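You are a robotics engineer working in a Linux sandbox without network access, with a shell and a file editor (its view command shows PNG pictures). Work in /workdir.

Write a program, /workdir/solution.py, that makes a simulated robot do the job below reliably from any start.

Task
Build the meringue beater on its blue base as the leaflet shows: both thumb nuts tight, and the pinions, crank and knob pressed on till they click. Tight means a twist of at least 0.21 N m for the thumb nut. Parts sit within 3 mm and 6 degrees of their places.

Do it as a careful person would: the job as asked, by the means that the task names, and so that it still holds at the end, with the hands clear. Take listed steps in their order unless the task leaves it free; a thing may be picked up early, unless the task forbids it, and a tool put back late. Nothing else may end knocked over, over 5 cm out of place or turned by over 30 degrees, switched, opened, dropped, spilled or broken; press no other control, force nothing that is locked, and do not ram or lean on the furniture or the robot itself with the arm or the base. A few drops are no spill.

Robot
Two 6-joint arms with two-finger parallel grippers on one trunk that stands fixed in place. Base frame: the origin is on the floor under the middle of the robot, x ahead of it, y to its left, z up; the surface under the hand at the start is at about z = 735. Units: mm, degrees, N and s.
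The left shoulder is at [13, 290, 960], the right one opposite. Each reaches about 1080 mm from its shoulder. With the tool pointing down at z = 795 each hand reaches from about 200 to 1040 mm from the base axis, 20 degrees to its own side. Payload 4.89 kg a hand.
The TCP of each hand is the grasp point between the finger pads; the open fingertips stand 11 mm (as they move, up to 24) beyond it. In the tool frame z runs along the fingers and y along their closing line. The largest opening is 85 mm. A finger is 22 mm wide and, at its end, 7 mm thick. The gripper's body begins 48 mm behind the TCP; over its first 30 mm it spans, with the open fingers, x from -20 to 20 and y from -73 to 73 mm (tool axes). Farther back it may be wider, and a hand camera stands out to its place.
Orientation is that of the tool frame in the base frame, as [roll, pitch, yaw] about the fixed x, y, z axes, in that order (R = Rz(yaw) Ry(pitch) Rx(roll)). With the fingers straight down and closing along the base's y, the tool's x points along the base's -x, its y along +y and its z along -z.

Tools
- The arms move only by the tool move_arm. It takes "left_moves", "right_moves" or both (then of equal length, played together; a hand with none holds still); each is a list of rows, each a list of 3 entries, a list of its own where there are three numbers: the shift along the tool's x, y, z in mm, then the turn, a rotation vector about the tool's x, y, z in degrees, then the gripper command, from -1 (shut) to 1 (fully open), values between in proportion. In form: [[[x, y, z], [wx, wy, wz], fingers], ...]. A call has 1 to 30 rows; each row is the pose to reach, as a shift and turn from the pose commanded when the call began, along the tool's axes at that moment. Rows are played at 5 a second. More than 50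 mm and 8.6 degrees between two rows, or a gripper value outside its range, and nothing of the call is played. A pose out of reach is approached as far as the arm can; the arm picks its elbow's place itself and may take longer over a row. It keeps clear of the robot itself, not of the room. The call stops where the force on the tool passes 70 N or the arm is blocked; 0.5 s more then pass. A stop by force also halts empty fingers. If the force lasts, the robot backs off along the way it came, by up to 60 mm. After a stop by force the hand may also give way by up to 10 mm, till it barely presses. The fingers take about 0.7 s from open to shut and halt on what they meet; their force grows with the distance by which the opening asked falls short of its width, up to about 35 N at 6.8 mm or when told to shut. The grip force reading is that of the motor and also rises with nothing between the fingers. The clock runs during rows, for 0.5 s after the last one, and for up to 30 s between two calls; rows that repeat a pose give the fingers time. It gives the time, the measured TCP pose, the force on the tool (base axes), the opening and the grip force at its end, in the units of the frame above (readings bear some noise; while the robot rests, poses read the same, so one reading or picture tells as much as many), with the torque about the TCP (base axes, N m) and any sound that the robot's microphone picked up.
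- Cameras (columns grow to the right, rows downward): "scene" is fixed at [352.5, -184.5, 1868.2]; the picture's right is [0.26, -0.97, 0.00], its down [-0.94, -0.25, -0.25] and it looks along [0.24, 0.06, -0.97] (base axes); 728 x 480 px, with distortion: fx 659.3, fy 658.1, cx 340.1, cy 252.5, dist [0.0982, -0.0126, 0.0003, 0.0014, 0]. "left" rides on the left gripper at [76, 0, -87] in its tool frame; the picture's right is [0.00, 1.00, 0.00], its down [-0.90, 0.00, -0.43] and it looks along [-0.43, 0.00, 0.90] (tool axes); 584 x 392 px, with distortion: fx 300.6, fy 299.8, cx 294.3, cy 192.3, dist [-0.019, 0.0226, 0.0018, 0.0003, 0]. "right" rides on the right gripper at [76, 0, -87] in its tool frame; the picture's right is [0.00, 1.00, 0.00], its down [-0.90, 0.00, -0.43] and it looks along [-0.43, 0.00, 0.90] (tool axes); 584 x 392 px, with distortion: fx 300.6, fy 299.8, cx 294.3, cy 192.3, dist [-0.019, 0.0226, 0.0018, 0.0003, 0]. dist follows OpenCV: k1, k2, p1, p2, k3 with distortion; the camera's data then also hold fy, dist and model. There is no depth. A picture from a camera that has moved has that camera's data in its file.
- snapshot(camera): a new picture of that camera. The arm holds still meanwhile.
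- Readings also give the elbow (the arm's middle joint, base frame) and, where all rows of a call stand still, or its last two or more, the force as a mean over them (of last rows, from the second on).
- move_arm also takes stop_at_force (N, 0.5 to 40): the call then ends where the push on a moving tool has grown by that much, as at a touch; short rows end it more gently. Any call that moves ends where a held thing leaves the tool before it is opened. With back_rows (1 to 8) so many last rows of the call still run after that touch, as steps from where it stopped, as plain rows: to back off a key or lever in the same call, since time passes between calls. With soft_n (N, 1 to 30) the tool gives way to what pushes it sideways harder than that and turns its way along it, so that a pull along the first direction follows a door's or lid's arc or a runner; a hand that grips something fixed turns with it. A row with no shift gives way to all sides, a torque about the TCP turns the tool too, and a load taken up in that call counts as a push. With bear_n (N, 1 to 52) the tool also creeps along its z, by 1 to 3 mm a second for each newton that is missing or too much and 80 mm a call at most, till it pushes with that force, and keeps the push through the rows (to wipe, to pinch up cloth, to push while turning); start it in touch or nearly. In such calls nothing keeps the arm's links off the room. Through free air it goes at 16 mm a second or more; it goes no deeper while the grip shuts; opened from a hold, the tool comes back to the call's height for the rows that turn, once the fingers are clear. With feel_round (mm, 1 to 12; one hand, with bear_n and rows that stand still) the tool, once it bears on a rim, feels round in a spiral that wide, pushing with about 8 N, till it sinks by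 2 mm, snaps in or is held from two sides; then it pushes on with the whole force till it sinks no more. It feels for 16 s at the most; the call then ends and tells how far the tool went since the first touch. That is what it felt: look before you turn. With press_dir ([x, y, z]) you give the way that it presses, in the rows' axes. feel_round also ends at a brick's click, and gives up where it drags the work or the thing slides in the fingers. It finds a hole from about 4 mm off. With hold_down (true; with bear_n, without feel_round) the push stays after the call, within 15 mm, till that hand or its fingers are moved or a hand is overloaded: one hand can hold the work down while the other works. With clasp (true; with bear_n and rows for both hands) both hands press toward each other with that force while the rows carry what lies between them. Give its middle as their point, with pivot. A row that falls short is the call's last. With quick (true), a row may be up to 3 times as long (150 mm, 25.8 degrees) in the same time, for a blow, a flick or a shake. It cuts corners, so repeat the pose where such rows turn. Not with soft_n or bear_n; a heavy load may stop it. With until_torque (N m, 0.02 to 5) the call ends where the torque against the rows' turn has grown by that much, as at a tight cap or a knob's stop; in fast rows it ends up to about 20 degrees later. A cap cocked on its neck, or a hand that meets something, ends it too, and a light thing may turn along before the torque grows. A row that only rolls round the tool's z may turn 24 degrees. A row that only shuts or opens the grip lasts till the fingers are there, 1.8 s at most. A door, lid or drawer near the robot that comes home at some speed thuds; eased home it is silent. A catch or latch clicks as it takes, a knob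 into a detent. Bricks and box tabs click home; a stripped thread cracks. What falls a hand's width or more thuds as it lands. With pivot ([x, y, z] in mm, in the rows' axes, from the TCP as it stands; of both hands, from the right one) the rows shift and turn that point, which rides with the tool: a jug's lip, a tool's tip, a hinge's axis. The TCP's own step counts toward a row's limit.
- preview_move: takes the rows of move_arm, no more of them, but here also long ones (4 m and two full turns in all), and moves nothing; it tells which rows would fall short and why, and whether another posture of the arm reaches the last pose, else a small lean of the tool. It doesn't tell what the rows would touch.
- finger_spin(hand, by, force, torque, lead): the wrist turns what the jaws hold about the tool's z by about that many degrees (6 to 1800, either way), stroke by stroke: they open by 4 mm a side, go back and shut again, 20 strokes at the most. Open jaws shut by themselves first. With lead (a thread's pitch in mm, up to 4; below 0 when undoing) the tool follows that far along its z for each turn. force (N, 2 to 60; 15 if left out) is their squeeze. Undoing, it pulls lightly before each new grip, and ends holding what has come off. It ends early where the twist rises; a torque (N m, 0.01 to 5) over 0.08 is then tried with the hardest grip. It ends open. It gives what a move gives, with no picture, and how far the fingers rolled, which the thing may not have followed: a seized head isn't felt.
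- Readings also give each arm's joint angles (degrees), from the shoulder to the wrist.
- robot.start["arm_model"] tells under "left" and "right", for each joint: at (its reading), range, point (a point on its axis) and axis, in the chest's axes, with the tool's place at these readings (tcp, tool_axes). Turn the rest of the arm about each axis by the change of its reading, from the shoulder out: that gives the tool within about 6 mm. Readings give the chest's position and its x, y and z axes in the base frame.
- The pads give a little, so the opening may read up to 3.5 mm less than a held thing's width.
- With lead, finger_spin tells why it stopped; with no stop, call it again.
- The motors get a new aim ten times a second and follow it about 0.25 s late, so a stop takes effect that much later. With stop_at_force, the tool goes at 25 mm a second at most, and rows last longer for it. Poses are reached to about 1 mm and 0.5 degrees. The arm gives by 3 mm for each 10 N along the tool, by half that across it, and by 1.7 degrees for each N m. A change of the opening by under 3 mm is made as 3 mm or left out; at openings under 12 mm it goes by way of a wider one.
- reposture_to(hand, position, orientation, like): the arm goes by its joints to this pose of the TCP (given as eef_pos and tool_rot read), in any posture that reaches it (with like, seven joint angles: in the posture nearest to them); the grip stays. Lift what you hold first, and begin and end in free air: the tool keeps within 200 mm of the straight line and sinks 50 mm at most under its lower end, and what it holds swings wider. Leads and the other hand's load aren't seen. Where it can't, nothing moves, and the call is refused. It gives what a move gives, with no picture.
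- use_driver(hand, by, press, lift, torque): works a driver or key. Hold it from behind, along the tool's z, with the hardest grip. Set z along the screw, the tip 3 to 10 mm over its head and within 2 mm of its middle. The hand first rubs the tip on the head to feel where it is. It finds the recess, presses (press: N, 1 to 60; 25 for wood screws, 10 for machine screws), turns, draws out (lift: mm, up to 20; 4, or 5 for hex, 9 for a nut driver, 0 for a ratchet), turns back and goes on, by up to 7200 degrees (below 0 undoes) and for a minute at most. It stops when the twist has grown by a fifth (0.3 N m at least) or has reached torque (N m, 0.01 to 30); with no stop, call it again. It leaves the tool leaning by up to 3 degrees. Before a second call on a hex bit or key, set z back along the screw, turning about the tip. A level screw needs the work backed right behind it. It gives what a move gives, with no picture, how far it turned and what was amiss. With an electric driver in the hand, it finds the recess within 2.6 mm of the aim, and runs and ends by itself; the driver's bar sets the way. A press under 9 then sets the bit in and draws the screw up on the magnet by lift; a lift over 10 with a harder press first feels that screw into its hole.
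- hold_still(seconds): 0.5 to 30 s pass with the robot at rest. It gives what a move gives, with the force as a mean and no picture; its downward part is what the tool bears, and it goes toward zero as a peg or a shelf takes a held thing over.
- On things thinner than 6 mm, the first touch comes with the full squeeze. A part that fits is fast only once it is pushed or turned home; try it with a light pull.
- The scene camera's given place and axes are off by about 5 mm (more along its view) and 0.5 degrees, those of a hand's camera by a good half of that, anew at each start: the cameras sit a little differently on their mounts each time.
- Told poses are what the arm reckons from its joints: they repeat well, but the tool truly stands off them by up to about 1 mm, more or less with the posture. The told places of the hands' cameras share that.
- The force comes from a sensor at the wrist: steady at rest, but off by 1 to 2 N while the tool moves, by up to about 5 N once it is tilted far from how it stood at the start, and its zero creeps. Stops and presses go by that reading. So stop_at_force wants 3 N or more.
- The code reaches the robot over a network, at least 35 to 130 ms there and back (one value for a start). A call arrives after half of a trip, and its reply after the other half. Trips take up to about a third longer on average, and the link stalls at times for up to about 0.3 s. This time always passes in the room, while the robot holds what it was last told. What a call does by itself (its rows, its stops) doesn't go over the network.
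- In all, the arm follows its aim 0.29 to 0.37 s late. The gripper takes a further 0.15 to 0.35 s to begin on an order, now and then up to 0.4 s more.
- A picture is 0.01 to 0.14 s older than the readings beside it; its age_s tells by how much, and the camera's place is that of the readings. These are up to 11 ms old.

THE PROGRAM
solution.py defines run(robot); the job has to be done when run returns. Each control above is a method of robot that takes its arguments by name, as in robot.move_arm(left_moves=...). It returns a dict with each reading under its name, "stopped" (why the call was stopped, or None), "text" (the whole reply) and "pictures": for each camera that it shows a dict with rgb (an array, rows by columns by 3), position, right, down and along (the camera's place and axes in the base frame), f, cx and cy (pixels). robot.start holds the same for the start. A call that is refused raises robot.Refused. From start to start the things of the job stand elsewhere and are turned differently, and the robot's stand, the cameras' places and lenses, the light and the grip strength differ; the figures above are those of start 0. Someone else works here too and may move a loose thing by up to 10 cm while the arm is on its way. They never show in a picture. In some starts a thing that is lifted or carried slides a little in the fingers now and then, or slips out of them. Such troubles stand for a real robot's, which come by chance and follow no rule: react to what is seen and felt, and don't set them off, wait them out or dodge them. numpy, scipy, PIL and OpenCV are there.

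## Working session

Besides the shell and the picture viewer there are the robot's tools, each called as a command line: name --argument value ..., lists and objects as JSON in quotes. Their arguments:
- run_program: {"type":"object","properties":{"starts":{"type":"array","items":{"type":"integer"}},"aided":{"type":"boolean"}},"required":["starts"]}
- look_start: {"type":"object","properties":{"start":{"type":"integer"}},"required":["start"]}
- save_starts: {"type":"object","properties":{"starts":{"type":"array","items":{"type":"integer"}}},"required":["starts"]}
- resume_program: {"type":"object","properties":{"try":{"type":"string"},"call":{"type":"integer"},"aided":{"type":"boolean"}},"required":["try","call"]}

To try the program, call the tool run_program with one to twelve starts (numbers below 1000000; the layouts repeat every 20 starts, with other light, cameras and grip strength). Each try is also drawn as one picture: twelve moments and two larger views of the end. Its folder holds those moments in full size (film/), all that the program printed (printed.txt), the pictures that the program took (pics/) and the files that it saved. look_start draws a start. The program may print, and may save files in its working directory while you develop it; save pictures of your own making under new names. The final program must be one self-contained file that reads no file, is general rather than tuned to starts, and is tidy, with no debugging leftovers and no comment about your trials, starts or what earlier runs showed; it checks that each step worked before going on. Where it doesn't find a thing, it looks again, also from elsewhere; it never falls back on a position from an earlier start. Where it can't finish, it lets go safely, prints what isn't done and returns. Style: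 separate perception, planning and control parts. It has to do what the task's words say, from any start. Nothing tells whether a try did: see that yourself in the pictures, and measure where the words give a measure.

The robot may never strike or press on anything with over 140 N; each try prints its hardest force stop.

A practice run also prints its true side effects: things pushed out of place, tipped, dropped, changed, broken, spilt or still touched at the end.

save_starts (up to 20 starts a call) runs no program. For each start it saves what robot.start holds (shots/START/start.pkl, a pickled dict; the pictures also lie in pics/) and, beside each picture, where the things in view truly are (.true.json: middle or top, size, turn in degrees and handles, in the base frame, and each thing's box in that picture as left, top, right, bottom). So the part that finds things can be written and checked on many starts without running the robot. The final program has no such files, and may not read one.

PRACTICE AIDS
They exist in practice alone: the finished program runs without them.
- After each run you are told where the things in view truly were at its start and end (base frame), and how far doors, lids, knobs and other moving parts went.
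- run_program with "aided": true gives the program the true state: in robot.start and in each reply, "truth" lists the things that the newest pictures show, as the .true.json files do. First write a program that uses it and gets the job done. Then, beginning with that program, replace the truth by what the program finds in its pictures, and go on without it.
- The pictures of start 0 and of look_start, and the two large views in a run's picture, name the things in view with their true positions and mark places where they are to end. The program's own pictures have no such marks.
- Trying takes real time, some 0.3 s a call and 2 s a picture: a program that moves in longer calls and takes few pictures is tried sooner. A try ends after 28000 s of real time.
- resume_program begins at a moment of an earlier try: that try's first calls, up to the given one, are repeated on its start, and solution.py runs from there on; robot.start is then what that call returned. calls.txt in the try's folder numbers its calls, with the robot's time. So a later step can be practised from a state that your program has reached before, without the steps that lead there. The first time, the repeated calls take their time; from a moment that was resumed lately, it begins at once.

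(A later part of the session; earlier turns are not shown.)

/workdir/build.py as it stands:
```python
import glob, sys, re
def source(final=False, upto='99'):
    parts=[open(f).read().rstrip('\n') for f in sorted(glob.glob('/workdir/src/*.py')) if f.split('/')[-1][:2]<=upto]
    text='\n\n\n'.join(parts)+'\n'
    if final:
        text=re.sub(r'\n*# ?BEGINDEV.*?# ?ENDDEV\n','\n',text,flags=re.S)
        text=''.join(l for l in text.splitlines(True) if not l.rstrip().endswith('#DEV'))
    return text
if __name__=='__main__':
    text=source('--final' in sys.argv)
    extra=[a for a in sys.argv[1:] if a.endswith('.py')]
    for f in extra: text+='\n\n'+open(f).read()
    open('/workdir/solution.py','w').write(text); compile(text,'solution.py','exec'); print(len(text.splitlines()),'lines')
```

run_program --starts '[232,234,235,236,237,238,239,251,248,241,245,258]'

```text
start 232: the program ran to its end; ended at 1462 s after 480 calls; force stops 0; side effects: none; picture: runs/032_start232/film.png
truly, at the start (base frame, mm): beater base middle [682.0, -56.0, 829.0], turned -87.0 degrees; beater jar middle [468.0, 53.0, 791.0], turned 98.0 degrees; jar seal middle [744.0, 152.0, 741.0], turned -102.0 degrees; gear deck middle [738.0, -295.0, 752.0], turned -94.0 degrees; beater whisk middle [464.0, 276.0, 805.0], turned -80.0 degrees; beater whisk middle [667.0, 190.0, 805.0], turned 107.0 degrees; red drive gear middle [401.0, -253.0, 763.0], turned -173.0 degrees; gear bridge middle [614.0, -290.0, 754.0], turned -93.0 degrees; brass pinion middle [788.0, -83.0, 743.0], turned -123.0 degrees; brass pinion middle [512.0, -83.0, 743.0], turned 50.0 degrees; thumb nut middle [559.0, 54.0, 743.0], turned -89.0 degrees; thumb nut middle [380.0, -92.0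, 743.0], turned 124.0 degrees; beater crank middle [478.0, -317.0, 744.0], turned 7.0 degrees; wooden crank knob middle [484.0, 402.0, 746.0], turned 22.0 degrees; bridge rest middle [609.0, -290.0, 743.0], turned -93.0 degrees; gear block middle [537.0, -225.0, 744.0], turned -90.0 degrees
truly, at the end (base frame, mm): beater base middle [681.0, -56.0, 829.0], turned -87.0 degrees; beater jar middle [681.0, -57.0, 806.0], turned 85.0 degrees; jar seal middle [681.0, -57.0, 860.0], turned 175.0 degrees; gear deck middle [682.0, -56.0, 884.0], turned -87.0 degrees; beater whisk middle [669.0, -35.0, 829.0], turned -103.0 degrees; beater whisk middle [671.0, -77.0, 829.0], turned 99.0 degrees; red drive gear middle [702.0, -55.0, 897.0], turned -117.0 degrees; gear bridge middle [693.0, -55.0, 904.0], turned -87.0 degrees; brass pinion middle [671.0, -77.0, 891.0], turned 105.0 degrees; brass pinion middle [669.0, -35.0, 891.0], turned 12.0 degrees; thumb nut middle [686.0, -138.0, 915.0], turned -8.0 degrees; thumb nut middle [677.0, 26.0, 915.0], turned 53.0 degrees; beater crank middle [703.0, -79.0, 924.0], turned -87.0 degrees; wooden crank knob middle [704.0, -104.0, 937.0], turned 166.0 degrees
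Trouble: the knob cannot be taken that way.
The beater is built.
sim 1462s cpu 189s pics 114

start 234: the program ran to its end; ended at 1487 s after 509 calls; force stops 0; side effects: none; picture: runs/032_start234/film.png
truly, at the start (base frame, mm): beater base middle [577.0, -109.0, 829.0], turned 162.0 degrees; beater jar middle [631.0, 69.0, 791.0], turned -100.0 degrees; jar seal middle [784.0, 74.0, 741.0], turned -72.0 degrees; gear deck middle [791.0, -269.0, 752.0], turned -95.0 degrees; beater whisk middle [751.0, 28.0, 755.0], turned 166.0 degrees; beater whisk middle [528.0, 154.0, 805.0], turned 73.0 degrees; red drive gear middle [674.0, -501.0, 763.0], turned 167.0 degrees; gear bridge middle [681.0, -331.0, 754.0], turned -93.0 degrees; brass pinion middle [786.0, -36.0, 743.0], turned 14.0 degrees; brass pinion middle [472.0, -341.0, 743.0], turned 158.0 degrees; thumb nut middle [516.0, -235.0, 743.0], turned -4.0 degrees; thumb nut middle [520.0, 61.0, 743.0], turned -176.0 degrees; beater crank middle [538.0, -350.0, 744.0], turned 179.0 degrees; wooden crank knob middle [706.0, 377.0, 746.0], turned 144.0 degrees; gear block middle [587.0, -275.0, 744.0], turned -90.0 degrees; bridge rest middle [676.0, -331.0, 743.0], turned -93.0 degrees
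truly, at the end (base frame, mm): beater base middle [577.0, -109.0, 829.0], turned 162.0 degrees; beater jar middle [578.0, -108.0, 806.0], turned -100.0 degrees; jar seal middle [578.0, -108.0, 860.0], turned -105.0 degrees; gear deck middle [577.0, -109.0, 884.0], turned 162.0 degrees; beater whisk middle [561.0, -91.0, 829.0], turned 22.0 degrees; beater whisk middle [601.0, -104.0, 829.0], turned 78.0 degrees; red drive gear middle [571.0, -128.0, 897.0], turned -108.0 degrees; gear bridge middle [574.0, -119.0, 904.0], turned 162.0 degrees; brass pinion middle [601.0, -104.0, 891.0], turned -10.0 degrees; brass pinion middle [561.0, -91.0, 891.0], turned -177.0 degrees; thumb nut middle [499.0, -83.0, 915.0], turned -59.0 degrees; thumb nut middle [655.0, -134.0, 915.0], turned -118.0 degrees; beater crank middle [548.0, -120.0, 924.0], turned 162.0 degrees; wooden crank knob middle [524.0, -112.0, 936.0], turned 146.0 degrees
Trouble: the whisk slipped out of the fingers.
The beater is built.
sim 1487s cpu 204s pics 125

start 235: the program ran to its end; ended at 1490 s after 514 calls; force stops 0; side effects: none; picture: runs/032_start235/film.png
truly, at the start (base frame, mm): beater base middle [769.0, -29.0, 829.0], turned -94.0 degrees; beater jar middle [649.0, 158.0, 791.0], turned 174.0 degrees; jar seal middle [783.0, 156.0, 741.0], turned -92.0 degrees; gear deck middle [839.0, -299.0, 752.0], turned -90.0 degrees; beater whisk middle [766.0, 136.0, 805.0], turned -105.0 degrees; beater whisk middle [644.0, 351.0, 805.0], turned -155.0 degrees; red drive gear middle [650.0, -96.0, 763.0], turned -8.0 degrees; gear bridge middle [734.0, -278.0, 754.0], turned -90.0 degrees; brass pinion middle [709.0, 268.0, 743.0], turned 145.0 degrees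; brass pinion middle [437.0, 118.0, 743.0], turned -90.0 degrees; thumb nut middle [662.0, -283.0, 743.0], turned -26.0 degrees; thumb nut middle [515.0, 157.0, 743.0], turned 127.0 degrees; beater crank middle [604.0, -383.0, 744.0], turned -129.0 degrees; wooden crank knob middle [660.0, -28.0, 746.0], turned 96.0 degrees; whisk rack middle [785.0, 305.0, 800.0], turned -90.0 degrees; gear block middle [637.0, -225.0, 744.0], turned -90.0 degrees
truly, at the end (base frame, mm): beater base middle [769.0, -29.0, 829.0], turned -94.0 degrees; beater jar middle [770.0, -30.0, 806.0], turned 155.0 degrees; jar seal middle [770.0, -29.0, 860.0], turned -94.0 degrees; gear deck middle [769.0, -29.0, 884.0], turned -94.0 degrees; beater whisk middle [755.0, -50.0, 829.0], turned -24.0 degrees; beater whisk middle [759.0, -8.0, 829.0], turned 175.0 degrees; red drive gear middle [789.0, -31.0, 897.0], turned 11.0 degrees; gear bridge middle [780.0, -30.0, 904.0], turned -94.0 degrees; brass pinion middle [755.0, -50.0, 891.0], turned 89.0 degrees; brass pinion middle [759.0, -8.0, 891.0], turned -155.0 degrees; thumb nut middle [763.0, -111.0, 915.0], turned 79.0 degrees; thumb nut middle [775.0, 53.0, 915.0], turned 61.0 degrees; beater crank middle [788.0, -55.0, 924.0], turned -92.0 degrees; wooden crank knob middle [786.0, -80.0, 937.0], turned -96.0 degrees
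The beater is built.
sim 1490s cpu 216s pics 121

start 236: the program ran to its end; ended at 1647 s after 552 calls; force stops 0; side effects: none; picture: runs/032_start236/film.png
truly, at the start (base frame, mm): beater base middle [775.0, -82.0, 829.0], turned -90.0 degrees; beater jar middle [462.0, -72.0, 791.0], turned 98.0 degrees; jar seal middle [744.0, 105.0, 741.0], turned 101.0 degrees; gear deck middle [847.0, -301.0, 752.0], turned -87.0 degrees; beater whisk middle [755.0, 370.0, 805.0], turned 116.0 degrees; beater whisk middle [803.0, 72.0, 805.0], turned 129.0 degrees; red drive gear middle [628.0, -182.0, 763.0], turned 23.0 degrees; gear bridge middle [727.0, -366.0, 754.0], turned -84.0 degrees; brass pinion middle [606.0, 1.0, 743.0], turned -4.0 degrees; brass pinion middle [566.0, -64.0, 743.0], turned 117.0 degrees; thumb nut middle [596.0, -385.0, 743.0], turned 66.0 degrees; thumb nut middle [885.0, -31.0, 743.0], turned -139.0 degrees; beater crank middle [492.0, -310.0, 744.0], turned 94.0 degrees; wooden crank knob middle [599.0, 172.0, 746.0], turned 35.0 degrees; gear block middle [637.0, -275.0, 744.0], turned -90.0 degrees; bridge rest middle [722.0, -366.0, 743.0], turned -84.0 degrees
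truly, at the end (base frame, mm): beater base middle [775.0, -82.0, 829.0], turned -90.0 degrees; beater jar middle [776.0, -81.0, 806.0], turned 97.0 degrees; jar seal middle [775.0, -81.0, 860.0], turned 100.0 degrees; gear deck middle [775.0, -82.0, 884.0], turned -90.0 degrees; beater whisk middle [764.0, -61.0, 829.0], turned 17.0 degrees; beater whisk middle [763.0, -103.0, 829.0], turned 105.0 degrees; red drive gear middle [795.0, -82.0, 897.0], turned -26.0 degrees; gear bridge middle [787.0, -82.0, 904.0], turned 90.0 degrees; brass pinion middle [763.0, -103.0, 891.0], turned -19.0 degrees; brass pinion middle [764.0, -61.0, 891.0], turned 75.0 degrees; thumb nut middle [775.0, 0.0, 915.0], turned -136.0 degrees; thumb nut middle [775.0, -164.0, 915.0], turned -178.0 degrees; beater crank middle [795.0, -106.0, 924.0], turned -90.0 degrees; wooden crank knob middle [795.0, -132.0, 936.0], turned -89.0 degrees
Trouble: the whisk slipped out of the fingers.
Trouble: the pinion slipped out of the fingers.
Trouble: the bridge slipped out of the fingers.
The beater is built.
sim 1647s cpu 243s pics 143

start 237: the program ran to its end; ended at 1572 s after 539 calls; force stops 0; side effects: none; picture: runs/032_start237/film.png
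truly, at the start (base frame, mm): beater base middle [755.0, -39.0, 829.0], turned -88.0 degrees; beater jar middle [464.0, 4.0, 791.0], turned 93.0 degrees; jar seal middle [799.0, 146.0, 741.0], turned -86.0 degrees; gear deck middle [791.0, -262.0, 752.0], turned -87.0 degrees; beater whisk middle [537.0, 238.0, 805.0], turned -7.0 degrees; beater whisk middle [803.0, 167.0, 805.0], turned -180.0 degrees; red drive gear middle [465.0, -282.0, 763.0], turned 78.0 degrees; gear bridge middle [672.0, -309.0, 754.0], turned -83.0 degrees; brass pinion middle [599.0, 17.0, 743.0], turned 94.0 degrees; brass pinion middle [456.0, 113.0, 743.0], turned 134.0 degrees; thumb nut middle [630.0, 74.0, 743.0], turned -6.0 degrees; thumb nut middle [550.0, -134.0, 743.0], turned -26.0 degrees; beater crank middle [677.0, -495.0, 744.0], turned -63.0 degrees; wooden crank knob middle [630.0, 316.0, 746.0], turned 131.0 degrees; gear block middle [587.0, -225.0, 744.0], turned -90.0 degrees; bridge rest middle [667.0, -310.0, 743.0], turned -83.0 degrees
truly, at the end (base frame, mm): beater base middle [755.0, -39.0, 829.0], turned -88.0 degrees; beater jar middle [756.0, -39.0, 806.0], turned 94.0 degrees; jar seal middle [756.0, -39.0, 860.0], turned -94.0 degrees; gear deck middle [755.0, -38.0, 884.0], turned -88.0 degrees; beater whisk middle [743.0, -18.0, 829.0], turned -34.0 degrees; beater whisk middle [744.0, -59.0, 829.0], turned 107.0 degrees; red drive gear middle [775.0, -38.0, 897.0], turned 139.0 degrees; gear bridge middle [767.0, -38.0, 904.0], turned -88.0 degrees; brass pinion middle [744.0, -59.0, 891.0], turned 93.0 degrees; brass pinion middle [743.0, -18.0, 891.0], turned 125.0 degrees; thumb nut middle [758.0, -121.0, 915.0], turned 104.0 degrees;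 thumb nut middle [752.0, 43.0, 915.0], turned -117.0 degrees; beater crank middle [777.0, -61.0, 924.0], turned -86.0 degrees; wooden crank knob middle [778.0, -87.0, 937.0], turned -148.0 degrees
Trouble: the crank cannot be taken that way.
The beater is built.
sim 1572s cpu 207s pics 126

start 238: the program ran to its end; ended at 217 s after 89 calls; force stops 0; side effects: none; picture: runs/032_start238/film.png
truly, at the start (base frame, mm): beater base middle [850.0, -40.0, 829.0], turned -100.0 degrees; beater jar middle [710.0, 199.0, 791.0], turned 101.0 degrees; jar seal middle [846.0, 160.0, 741.0], turned -87.0 degrees; gear deck middle [880.0, -294.0, 752.0], turned -91.0 degrees; beater whisk middle [604.0, 161.0, 805.0], turned 77.0 degrees; beater whisk middle [691.0, 325.0, 805.0], turned -45.0 degrees; red drive gear middle [584.0, -9.0, 763.0], turned -175.0 degrees; gear bridge middle [781.0, -290.0, 754.0], turned -90.0 degrees; brass pinion middle [691.0, -113.0, 743.0], turned -98.0 degrees; brass pinion middle [586.0, -325.0, 743.0], turned -105.0 degrees; thumb nut middle [576.0, -180.0, 743.0], turned -67.0 degrees; thumb nut middle [570.0, -265.0, 743.0], turned 178.0 degrees; beater crank middle [798.0, -490.0, 744.0], turned -28.0 degrees; wooden crank knob middle [656.0, 54.0, 746.0], turned 5.0 degrees; gear block middle [687.0, -225.0, 744.0], turned -90.0 degrees; whisk rack middle [835.0, 305.0, 800.0], turned -90.0 degrees
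truly, at the end (base frame, mm): beater base middle [850.0, -40.0, 829.0], turned -100.0 degrees; beater jar middle [710.0, 199.0, 791.0], turned 101.0 degrees; jar seal middle [846.0, 160.0, 741.0], turned -87.0 degrees; gear deck middle [880.0, -294.0, 752.0], turned -91.0 degrees; beater whisk middle [604.0, 161.0, 805.0], turned 77.0 degrees; beater whisk middle [691.0, 325.0, 805.0], turned -45.0 degrees; red drive gear middle [584.0, -9.0, 763.0], turned -175.0 degrees; gear bridge middle [781.0, -290.0, 754.0], turned -90.0 degrees; brass pinion middle [691.0, -113.0, 743.0], turned -98.0 degrees; brass pinion middle [586.0, -325.0, 743.0], turned -105.0 degrees; thumb nut middle [576.0, -180.0, 743.0], turned -67.0 degrees; thumb nut middle [570.0, -265.0, 743.0], turned 178.0 degrees; beater crank middle [798.0, -490.0, 744.0], turned -28.0 degrees; wooden crank knob middle [656.0, 54.0, 746.0], turned 5.0 degrees
Trouble: TypeError('<lambda>() takes 4 positional arguments but 5 were given').
Trouble: TypeError('<lambda>() takes 4 positional arguments but 5 were given').
Trouble: TypeError('<lambda>() takes 4 positional arguments but 5 were given').
Trouble: TypeError('<lambda>() takes 4 positional arguments but 5 were given').
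Trouble: TypeError('<lambda>() takes 4 positional arguments but 5 were given').
Trouble: TypeError('<lambda>() takes 4 positional arguments but 5 were given').
Trouble: TypeError('<lambda>() takes 4 positional arguments but 5 were given').
Trouble: TypeError('<lambda>() takes 4 positional arguments but 5 were given').
Trouble: TypeError('<lambda>() takes 4 positional arguments but 5 were given').
Trouble: TypeError('<lambda>() takes 4 positional arguments but 5 were given').
Trouble: TypeError('<lambda>() takes 4 positional arguments but 5 were given').
Trouble: TypeError('<lambda>() takes 4 positional arguments but 5 were given').
Trouble: TypeError('<lambda>() takes 4 positional arguments but 5 were given').
Trouble: TypeError('<lambda>() takes 4 positional arguments but 5 were given').
Gave up: TypeError('<lambda>() takes 4 positional arguments but 5 were given').
Not done: jar, seal, deck, left whisk, right whisk, left pinion, right pinion, drive gear, bridge, left thumb nut, right thumb nut, crank, knob.
sim 217s cpu 79s pics 38

start 239: the program ran to its end; ended at 1384 s after 480 calls; force stops 0; side effects: none; picture: runs/032_start239/film.png
truly, at the start (base frame, mm): beater base middle [690.0, -52.0, 829.0], turned -94.0 degrees; beater jar middle [451.0, 226.0, 791.0], turned -159.0 degrees; jar seal middle [699.0, 144.0, 741.0], turned -104.0 degrees; gear deck middle [779.0, -391.0, 752.0], turned -110.0 degrees; beater whisk middle [590.0, 197.0, 805.0], turned -174.0 degrees; beater whisk middle [461.0, 69.0, 805.0], turned -159.0 degrees; red drive gear middle [443.0, -375.0, 763.0], turned -177.0 degrees; gear bridge middle [627.0, -308.0, 754.0], turned -79.0 degrees; brass pinion middle [565.0, 93.0, 743.0], turned -110.0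 degrees; brass pinion middle [539.0, -114.0, 743.0], turned -161.0 degrees; thumb nut middle [391.0, -107.0, 743.0], turned 100.0 degrees; thumb nut middle [486.0, -64.0, 743.0], turned -169.0 degrees; beater crank middle [443.0, -265.0, 744.0], turned -46.0 degrees; wooden crank knob middle [544.0, 26.0, 746.0], turned 104.0 degrees; bridge rest middle [622.0, -309.0, 743.0], turned -79.0 degrees; gear block middle [537.0, -225.0, 744.0], turned -90.0 degrees
truly, at the end (base frame, mm): beater base middle [690.0, -52.0, 829.0], turned -95.0 degrees; beater jar middle [691.0, -52.0, 806.0], turned 168.0 degrees; jar seal middle [691.0, -52.0, 860.0], turned 31.0 degrees; gear deck middle [691.0, -52.0, 884.0], turned -95.0 degrees; beater whisk middle [677.0, -72.0, 829.0], turned 64.0 degrees; beater whisk middle [681.0, -30.0, 829.0], turned -163.0 degrees; red drive gear middle [710.0, -54.0, 897.0], turned -125.0 degrees; gear bridge middle [702.0, -53.0, 904.0], turned -95.0 degrees; brass pinion middle [677.0, -72.0, 891.0], turned -38.0 degrees; brass pinion middle [681.0, -30.0, 891.0], turned -117.0 degrees; thumb nut middle [697.0, 29.0, 915.0], turned 19.0 degrees; thumb nut middle [683.0, -134.0, 915.0], turned -152.0 degrees; beater crank middle [708.0, -78.0, 924.0], turned -95.0 degrees; wooden crank knob middle [706.0, -104.0, 936.0], turned -172.0 degrees
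The beater is built.
sim 1384s cpu 171s pics 118

start 251: the program ran to its end; ended at 189 s after 78 calls; force stops 0; side effects: none; picture: runs/032_start251/film.png
truly, at the start (base frame, mm): beater base middle [878.0, -100.0, 829.0], turned -87.0 degrees; beater jar middle [635.0, -132.0, 791.0], turned -174.0 degrees; jar seal middle [942.0, 100.0, 741.0], turned -171.0 degrees; gear deck middle [942.0, -329.0, 752.0], turned -97.0 degrees; beater whisk middle [787.0, 216.0, 753.0], turned 112.0 degrees; beater whisk middle [798.0, 286.0, 805.0], turned -138.0 degrees; red drive gear middle [637.0, -1.0, 763.0], turned -57.0 degrees; gear bridge middle [831.0, -340.0, 754.0], turned -90.0 degrees; brass pinion middle [639.0, 148.0, 743.0], turned 159.0 degrees; brass pinion middle [992.0, -145.0, 743.0], turned -116.0 degrees; thumb nut middle [763.0, 92.0, 743.0], turned -98.0 degrees; thumb nut middle [690.0, 87.0, 743.0], turned 24.0 degrees; beater crank middle [724.0, -364.0, 744.0], turned -45.0 degrees; wooden crank knob middle [843.0, 61.0, 746.0], turned -91.0 degrees; gear block middle [737.0, -275.0, 744.0], turned -90.0 degrees; bridge rest middle [825.0, -340.0, 743.0], turned -90.0 degrees
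truly, at the end (base frame, mm): beater base middle [878.0, -100.0, 829.0], turned -87.0 degrees; beater jar middle [635.0, -132.0, 791.0], turned -174.0 degrees; jar seal middle [942.0, 100.0, 741.0], turned -171.0 degrees; gear deck middle [942.0, -329.0, 752.0], turned -97.0 degrees; beater whisk middle [787.0, 216.0, 753.0], turned 112.0 degrees; beater whisk middle [798.0, 286.0, 805.0], turned -138.0 degrees; red drive gear middle [637.0, -1.0, 763.0], turned -57.0 degrees; gear bridge middle [831.0, -340.0, 754.0], turned -90.0 degrees; brass pinion middle [639.0, 148.0, 743.0], turned 159.0 degrees; brass pinion middle [992.0, -145.0, 743.0], turned -116.0 degrees; thumb nut middle [763.0, 92.0, 743.0], turned -98.0 degrees; thumb nut middle [690.0, 87.0, 743.0], turned 24.0 degrees; beater crank middle [724.0, -364.0, 744.0], turned -45.0 degrees; wooden crank knob middle [843.0, 61.0, 746.0], turned -91.0 degrees
Trouble: TypeError('<lambda>() takes 4 positional arguments but 5 were given').
Trouble: TypeError('<lambda>() takes 4 positional arguments but 5 were given').
Trouble: TypeError('<lambda>() takes 4 positional arguments but 5 were given').
Trouble: TypeError('<lambda>() takes 4 positional arguments but 5 were given').
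Trouble: TypeError('<lambda>() takes 4 positional arguments but 5 were given').
Trouble: TypeError('<lambda>() takes 4 positional arguments but 5 were given').
Trouble: TypeError('<lambda>() takes 4 positional arguments but 5 were given').
Trouble: TypeError('<lambda>() takes 4 positional arguments but 5 were given').
Trouble: TypeError('<lambda>() takes 4 positional arguments but 5 were given').
Trouble: TypeError('<lambda>() takes 4 positional arguments but 5 were given').
Trouble: TypeError('<lambda>() takes 4 positional arguments but 5 were given').
Trouble: TypeError('<lambda>() takes 4 positional arguments but 5 were given').
Trouble: TypeError('<lambda>() takes 4 positional arguments but 5 were given').
Trouble: TypeError('<lambda>() takes 4 positional arguments but 5 were given').
Gave up: TypeError('<lambda>() takes 4 positional arguments but 5 were given').
Not done: jar, seal, deck, left whisk, right whisk, left pinion, right pinion, drive gear, bridge, left thumb nut, right thumb nut, crank, knob.
sim 188s cpu 70s pics 36

start 248: the program ran to its end; ended at 1798 s after 627 calls; force stops 0; side effects: none; picture: runs/032_start248/film.png
truly, at the start (base frame, mm): beater base middle [820.0, -95.0, 829.0], turned -92.0 degrees; beater jar middle [546.0, 107.0, 791.0], turned 22.0 degrees; jar seal middle [873.0, 111.0, 741.0], turned -91.0 degrees; gear deck middle [890.0, -335.0, 752.0], turned -90.0 degrees; beater whisk middle [877.0, 112.0, 805.0], turned 58.0 degrees; beater whisk middle [769.0, 57.0, 805.0], turned 30.0 degrees; red drive gear middle [613.0, -119.0, 763.0], turned -94.0 degrees; gear bridge middle [778.0, -359.0, 754.0], turned -87.0 degrees; brass pinion middle [740.0, 127.0, 743.0], turned -106.0 degrees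; brass pinion middle [929.0, -198.0, 743.0], turned -66.0 degrees; thumb nut middle [622.0, 8.0, 743.0], turned -78.0 degrees; thumb nut middle [695.0, -352.0, 743.0], turned -87.0 degrees; beater crank middle [550.0, -404.0, 744.0], turned 9.0 degrees; wooden crank knob middle [928.0, -46.0, 746.0], turned 8.0 degrees; gear block middle [687.0, -275.0, 744.0], turned -90.0 degrees
truly, at the end (base frame, mm): beater base middle [821.0, -95.0, 829.0], turned -92.0 degrees; beater jar middle [821.0, -94.0, 806.0], turned 20.0 degrees; jar seal middle [821.0, -94.0, 861.0], turned 62.0 degrees; gear deck middle [821.0, -95.0, 884.0], turned -92.0 degrees; beater whisk middle [809.0, -116.0, 829.0], turned 10.0 degrees; beater whisk middle [810.0, -74.0, 829.0], turned 30.0 degrees; red drive gear middle [841.0, -96.0, 897.0], turned -107.0 degrees; gear bridge middle [832.0, -95.0, 904.0], turned -92.0 degrees; brass pinion middle [810.0, -74.0, 891.0], turned -93.0 degrees; brass pinion middle [809.0, -116.0, 891.0], turned -46.0 degrees; thumb nut middle [823.0, -13.0, 915.0], turned -140.0 degrees; thumb nut middle [818.0, -177.0, 915.0], turned 33.0 degrees; beater crank middle [839.0, -120.0, 924.0], turned -93.0 degrees; wooden crank knob middle [838.0, -145.0, 937.0], turned 130.0 degrees
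Trouble: the crank cannot be taken that way.
Trouble: the knob slipped out of the fingers.
Trouble: the knob is not where it was.
Trouble: the knob has swung in the fingers.
Trouble: the knob slipped out of the fingers.
Trouble: the knob slipped out of the fingers.
The beater is built.
sim 1798s cpu 284s pics 160

start 241: the program ran to its end; ended at 1511 s after 517 calls; force stops 0; side effects: none; picture: runs/032_start241/film.png
truly, at the start (base frame, mm): beater base middle [760.0, -109.0, 829.0], turned -90.0 degrees; beater jar middle [588.0, 114.0, 791.0], turned 51.0 degrees; jar seal middle [673.0, 345.0, 741.0], turned 0.0 degrees; gear deck middle [845.0, -336.0, 752.0], turned -87.0 degrees; beater whisk middle [901.0, 261.0, 805.0], turned 164.0 degrees; beater whisk middle [721.0, 367.0, 753.0], turned -66.0 degrees; red drive gear middle [556.0, -163.0, 763.0], turned -175.0 degrees; gear bridge middle [731.0, -340.0, 754.0], turned -90.0 degrees; brass pinion middle [655.0, -335.0, 743.0], turned 164.0 degrees; brass pinion middle [548.0, -66.0, 743.0], turned -99.0 degrees; thumb nut middle [872.0, -55.0, 743.0], turned 76.0 degrees; thumb nut middle [561.0, -284.0, 743.0], turned 29.0 degrees; beater crank middle [487.0, -275.0, 744.0], turned -76.0 degrees; wooden crank knob middle [840.0, 58.0, 746.0], turned 135.0 degrees; gear block middle [637.0, -275.0, 744.0], turned -90.0 degrees; bridge rest middle [725.0, -340.0, 743.0], turned -90.0 degrees
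truly, at the end (base frame, mm): beater base middle [760.0, -109.0, 829.0], turned -90.0 degrees; beater jar middle [761.0, -110.0, 806.0], turned 24.0 degrees; jar seal middle [761.0, -110.0, 860.0], turned -11.0 degrees; gear deck middle [761.0, -109.0, 884.0], turned -89.0 degrees; beater whisk middle [748.0, -88.0, 829.0], turned 171.0 degrees; beater whisk middle [749.0, -130.0, 829.0], turned -164.0 degrees; red drive gear middle [781.0, -109.0, 897.0], turned 164.0 degrees; gear bridge middle [773.0, -109.0, 904.0], turned -89.0 degrees; brass pinion middle [749.0, -130.0, 891.0], turned -85.0 degrees; brass pinion middle [748.0, -88.0, 891.0], turned -15.0 degrees; thumb nut middle [761.0, -191.0, 915.0], turned -11.0 degrees; thumb nut middle [760.0, -27.0, 915.0], turned 21.0 degrees; beater crank middle [780.0, -133.0, 924.0], turned -92.0 degrees; wooden crank knob middle [780.0, -158.0, 937.0], turned -179.0 degrees
Trouble: the deck has moved.
The beater is built.
sim 1511s cpu 193s pics 131

start 245: the program ran to its end; ended at 1584 s after 558 calls; force stops 0; side effects: none; picture: runs/032_start245/film.png
truly, at the start (base frame, mm): beater base middle [806.0, -86.0, 829.0], turned -83.0 degrees; beater jar middle [647.0, 317.0, 791.0], turned 111.0 degrees; jar seal middle [835.0, 111.0, 741.0], turned -99.0 degrees; gear deck middle [888.0, -359.0, 752.0], turned -84.0 degrees; beater whisk middle [710.0, 170.0, 805.0], turned -161.0 degrees; beater whisk middle [878.0, 35.0, 759.0], turned 52.0 degrees; red drive gear middle [516.0, -167.0, 763.0], turned 131.0 degrees; gear bridge middle [781.0, -340.0, 754.0], turned -90.0 degrees; brass pinion middle [694.0, -72.0, 743.0], turned -25.0 degrees; brass pinion middle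 [607.0, -138.0, 743.0], turned 130.0 degrees; thumb nut middle [648.0, -388.0, 743.0], turned 168.0 degrees; thumb nut middle [580.0, -39.0, 743.0], turned 38.0 degrees; beater crank middle [575.0, -287.0, 744.0], turned 88.0 degrees; wooden crank knob middle [670.0, 92.0, 746.0], turned 74.0 degrees; whisk rack middle [835.0, 255.0, 800.0], turned -90.0 degrees; gear block middle [687.0, -275.0, 744.0], turned -90.0 degrees
truly, at the end (base frame, mm): beater base middle [806.0, -86.0, 829.0], turned -83.0 degrees; beater jar middle [807.0, -86.0, 806.0], turned 78.0 degrees; jar seal middle [807.0, -86.0, 860.0], turned 78.0 degrees; gear deck middle [806.0, -85.0, 884.0], turned -83.0 degrees; beater whisk middle [792.0, -65.0, 829.0], turned -163.0 degrees; beater whisk middle [797.0, -107.0, 829.0], turned -144.0 degrees; red drive gear middle [826.0, -83.0, 897.0], turned 127.0 degrees; gear bridge middle [818.0, -84.0, 904.0], turned -83.0 degrees; brass pinion middle [797.0, -107.0, 891.0], turned 26.0 degrees; brass pinion middle [792.0, -65.0, 891.0], turned -155.0 degrees; thumb nut middle [796.0, -4.0, 915.0], turned -162.0 degrees; thumb nut middle [816.0, -167.0, 915.0], turned 60.0 degrees; beater crank middle [829.0, -107.0, 924.0], turned -84.0 degrees; wooden crank knob middle [832.0, -133.0, 936.0], turned -173.0 degrees
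Trouble: the fingers met something on their way in.
Trouble: the whisk cannot be taken that way.
Trouble: the whisk cannot be taken that way.
The beater is built.
sim 1584s cpu 222s pics 149

start 258: the program ran to its end; ended at 214 s after 87 calls; force stops 0; side effects: none; picture: runs/032_start258/film.png
truly, at the start (base frame, mm): beater base middle [850.0, -40.0, 829.0], turned -100.0 degrees; beater jar middle [710.0, 199.0, 791.0], turned 101.0 degrees; jar seal middle [846.0, 160.0, 741.0], turned -87.0 degrees; gear deck middle [880.0, -294.0, 752.0], turned -91.0 degrees; beater whisk middle [604.0, 161.0, 805.0], turned 77.0 degrees; beater whisk middle [691.0, 325.0, 805.0], turned -45.0 degrees; red drive gear middle [584.0, -9.0, 763.0], turned -175.0 degrees; gear bridge middle [781.0, -290.0, 754.0], turned -90.0 degrees; brass pinion middle [691.0, -113.0, 743.0], turned -98.0 degrees; brass pinion middle [586.0, -325.0, 743.0], turned -105.0 degrees; thumb nut middle [576.0, -180.0, 743.0], turned -67.0 degrees; thumb nut middle [570.0, -265.0, 743.0], turned 178.0 degrees; beater crank middle [798.0, -490.0, 744.0], turned -28.0 degrees; wooden crank knob middle [656.0, 54.0, 746.0], turned 5.0 degrees; gear block middle [687.0, -225.0, 744.0], turned -90.0 degrees; whisk rack middle [835.0, 305.0, 800.0], turned -90.0 degrees
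truly, at the end (base frame, mm): beater base middle [850.0, -40.0, 829.0], turned -100.0 degrees; beater jar middle [710.0, 199.0, 791.0], turned 101.0 degrees; jar seal middle [846.0, 160.0, 741.0], turned -87.0 degrees; gear deck middle [880.0, -294.0, 752.0], turned -91.0 degrees; beater whisk middle [604.0, 161.0, 805.0], turned 77.0 degrees; beater whisk middle [691.0, 325.0, 805.0], turned -45.0 degrees; red drive gear middle [584.0, -9.0, 763.0], turned -175.0 degrees; gear bridge middle [781.0, -290.0, 754.0], turned -90.0 degrees; brass pinion middle [691.0, -113.0, 743.0], turned -98.0 degrees; brass pinion middle [586.0, -325.0, 743.0], turned -105.0 degrees; thumb nut middle [576.0, -180.0, 743.0], turned -67.0 degrees; thumb nut middle [570.0, -265.0, 743.0], turned 178.0 degrees; beater crank middle [798.0, -490.0, 744.0], turned -28.0 degrees; wooden crank knob middle [656.0, 54.0, 746.0], turned 5.0 degrees
Trouble: TypeError('<lambda>() takes 4 positional arguments but 5 were given').
Trouble: TypeError('<lambda>() takes 4 positional arguments but 5 were given').
Trouble: TypeError('<lambda>() takes 4 positional arguments but 5 were given').
Trouble: TypeError('<lambda>() takes 4 positional arguments but 5 were given').
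Trouble: TypeError('<lambda>() takes 4 positional arguments but 5 were given').
Trouble: TypeError('<lambda>() takes 4 positional arguments but 5 were given').
Trouble: TypeError('<lambda>() takes 4 positional arguments but 5 were given').
Trouble: TypeError('<lambda>() takes 4 positional arguments but 5 were given').
Trouble: TypeError('<lambda>() takes 4 positional arguments but 5 were given').
Trouble: TypeError('<lambda>() takes 4 positional arguments but 5 were given').
Trouble: TypeError('<lambda>() takes 4 positional arguments but 5 were given').
Trouble: TypeError('<lambda>() takes 4 positional arguments but 5 were given').
Trouble: TypeError('<lambda>() takes 4 positional arguments but 5 were given').
Trouble: TypeError('<lambda>() takes 4 positional arguments but 5 were given').
Gave up: TypeError('<lambda>() takes 4 positional arguments but 5 were given').
Not done: jar, seal, deck, left whisk, right whisk, left pinion, right pinion, drive gear, bridge, left thumb nut, right thumb nut, crank, knob.
sim 214s cpu 78s pics 36
```

```bash
cd /workdir && grep -n "track_beater" hooks.py src/*.py && grep -c ARMPRESS runs/032*/log.txt; ls runs | tail -15
```

```text
hooks.py:43:_wrap(None,'track_beater',lambda r,c,sc,p: r or log(f'   {_P()} TRACK FAILED',_pz(sc.base.pose)))
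src/37_scene.py:112:def track_beater(scene, pictures, enough=0.3):
src/37_scene.py:138:        if track_beater(scene, pictures, 0.4):
src/37_scene.py:165:    if not track_beater(scene, pictures):
src/60_job.py:142:        if not (find_beater(self.scene, pictures) or track_beater(self.scene, pictures)):
src/60_job.py:309:        if not track_beater(scene, pictures):
runs/032_start232/log.txt:0
runs/032_start234/log.txt:0
runs/032_start235/log.txt:0
runs/032_start236/log.txt:0
runs/032_start237/log.txt:0
runs/032_start238/log.txt:0
runs/032_start239/log.txt:0
runs/032_start241/log.txt:0
runs/032_start245/log.txt:0
runs/032_start248/log.txt:0
runs/032_start251/log.txt:0
runs/032_start258/log.txt:0
031_start223
031_start230
031_start231
032_start232
032_start234
032_start235
032_start236
032_start237
032_start238
032_start239
032_start241
032_start245
032_start248
032_start251
032_start258
```

```bash
cd /workdir && cat build.py lint.py && wc -l src/*.py
```

```text
import glob, sys, re
def source(final=False, upto='99'):
    parts=[open(f).read().rstrip('\n') for f in sorted(glob.glob('/workdir/src/*.py')) if f.split('/')[-1][:2]<=upto]
    text='\n\n\n'.join(parts)+'\n'
    if final:
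        text=re.sub(r'\n*# ?BEGINDEV.*?# ?ENDDEV\n','\n',text,flags=re.S)
        text=''.join(l for l in text.splitlines(True) if not l.rstrip().endswith('#DEV'))
    return text
if __name__=='__main__':
    text=source('--final' in sys.argv)
    extra=[a for a in sys.argv[1:] if a.endswith('.py')]
    for f in extra: text+='\n\n'+open(f).read()
    open('/workdir/solution.py','w').write(text); compile(text,'solution.py','exec'); print(len(text.splitlines()),'lines')
import ast,re,collections
s=open('solution.py').read(); t=ast.parse(s)
for i,l in enumerate(s.split('\n'),1):
    if len(l)>120: print('long',i,len(l),l.strip()[:60])
    if l.rstrip()!=l: print('trail',i)
    if re.search(r'#DEV|TODO|debug|pickle|open\(|\bstart \d|\brun \d|trial|earlier run',l): print('word',i,l.strip()[:90])
words=collections.Counter(re.findall(r'[A-Za-z_]\w*',re.sub(r'""".*?"""|#[^\n]*','',s,flags=re.S)))
names=set()
for n in ast.walk(t):
    if isinstance(n,(ast.FunctionDef,ast.ClassDef)): names.add(n.name)
    if isinstance(n,ast.Name) and isinstance(n.ctx,ast.Store): names.add(n.id)
    if isinstance(n,ast.Attribute) and isinstance(n.ctx,ast.Store): names.add(n.attr)
    if isinstance(n,ast.alias): names.add(n.asname or n.name)
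print('unused',[n for n in names if words[n]<2])
for f in ast.walk(t):
    if isinstance(f,ast.FunctionDef):
        used={n.id for n in ast.walk(f) if isinstance(n,ast.Name) and isinstance(n.ctx,ast.Load)}
        st={n.id for n in ast.walk(f) if isinstance(n,ast.Name) and isinstance(n.ctx,ast.Store)}|{a.arg for a in f.args.args}
        x=st-used-{'_','self'}
        if x: print('local',f.name,x)
    13 src/00_head.py
   243 src/10_geometry.py
   321 src/20_parts.py
   233 src/30_vision.py
   272 src/35_survey.py
   113 src/36_fallen.py
   212 src/37_scene.py
   269 src/40_planning.py
   231 src/45_moves.py
   141 src/50_control.py
   520 src/60_job.py
  2568 total
```

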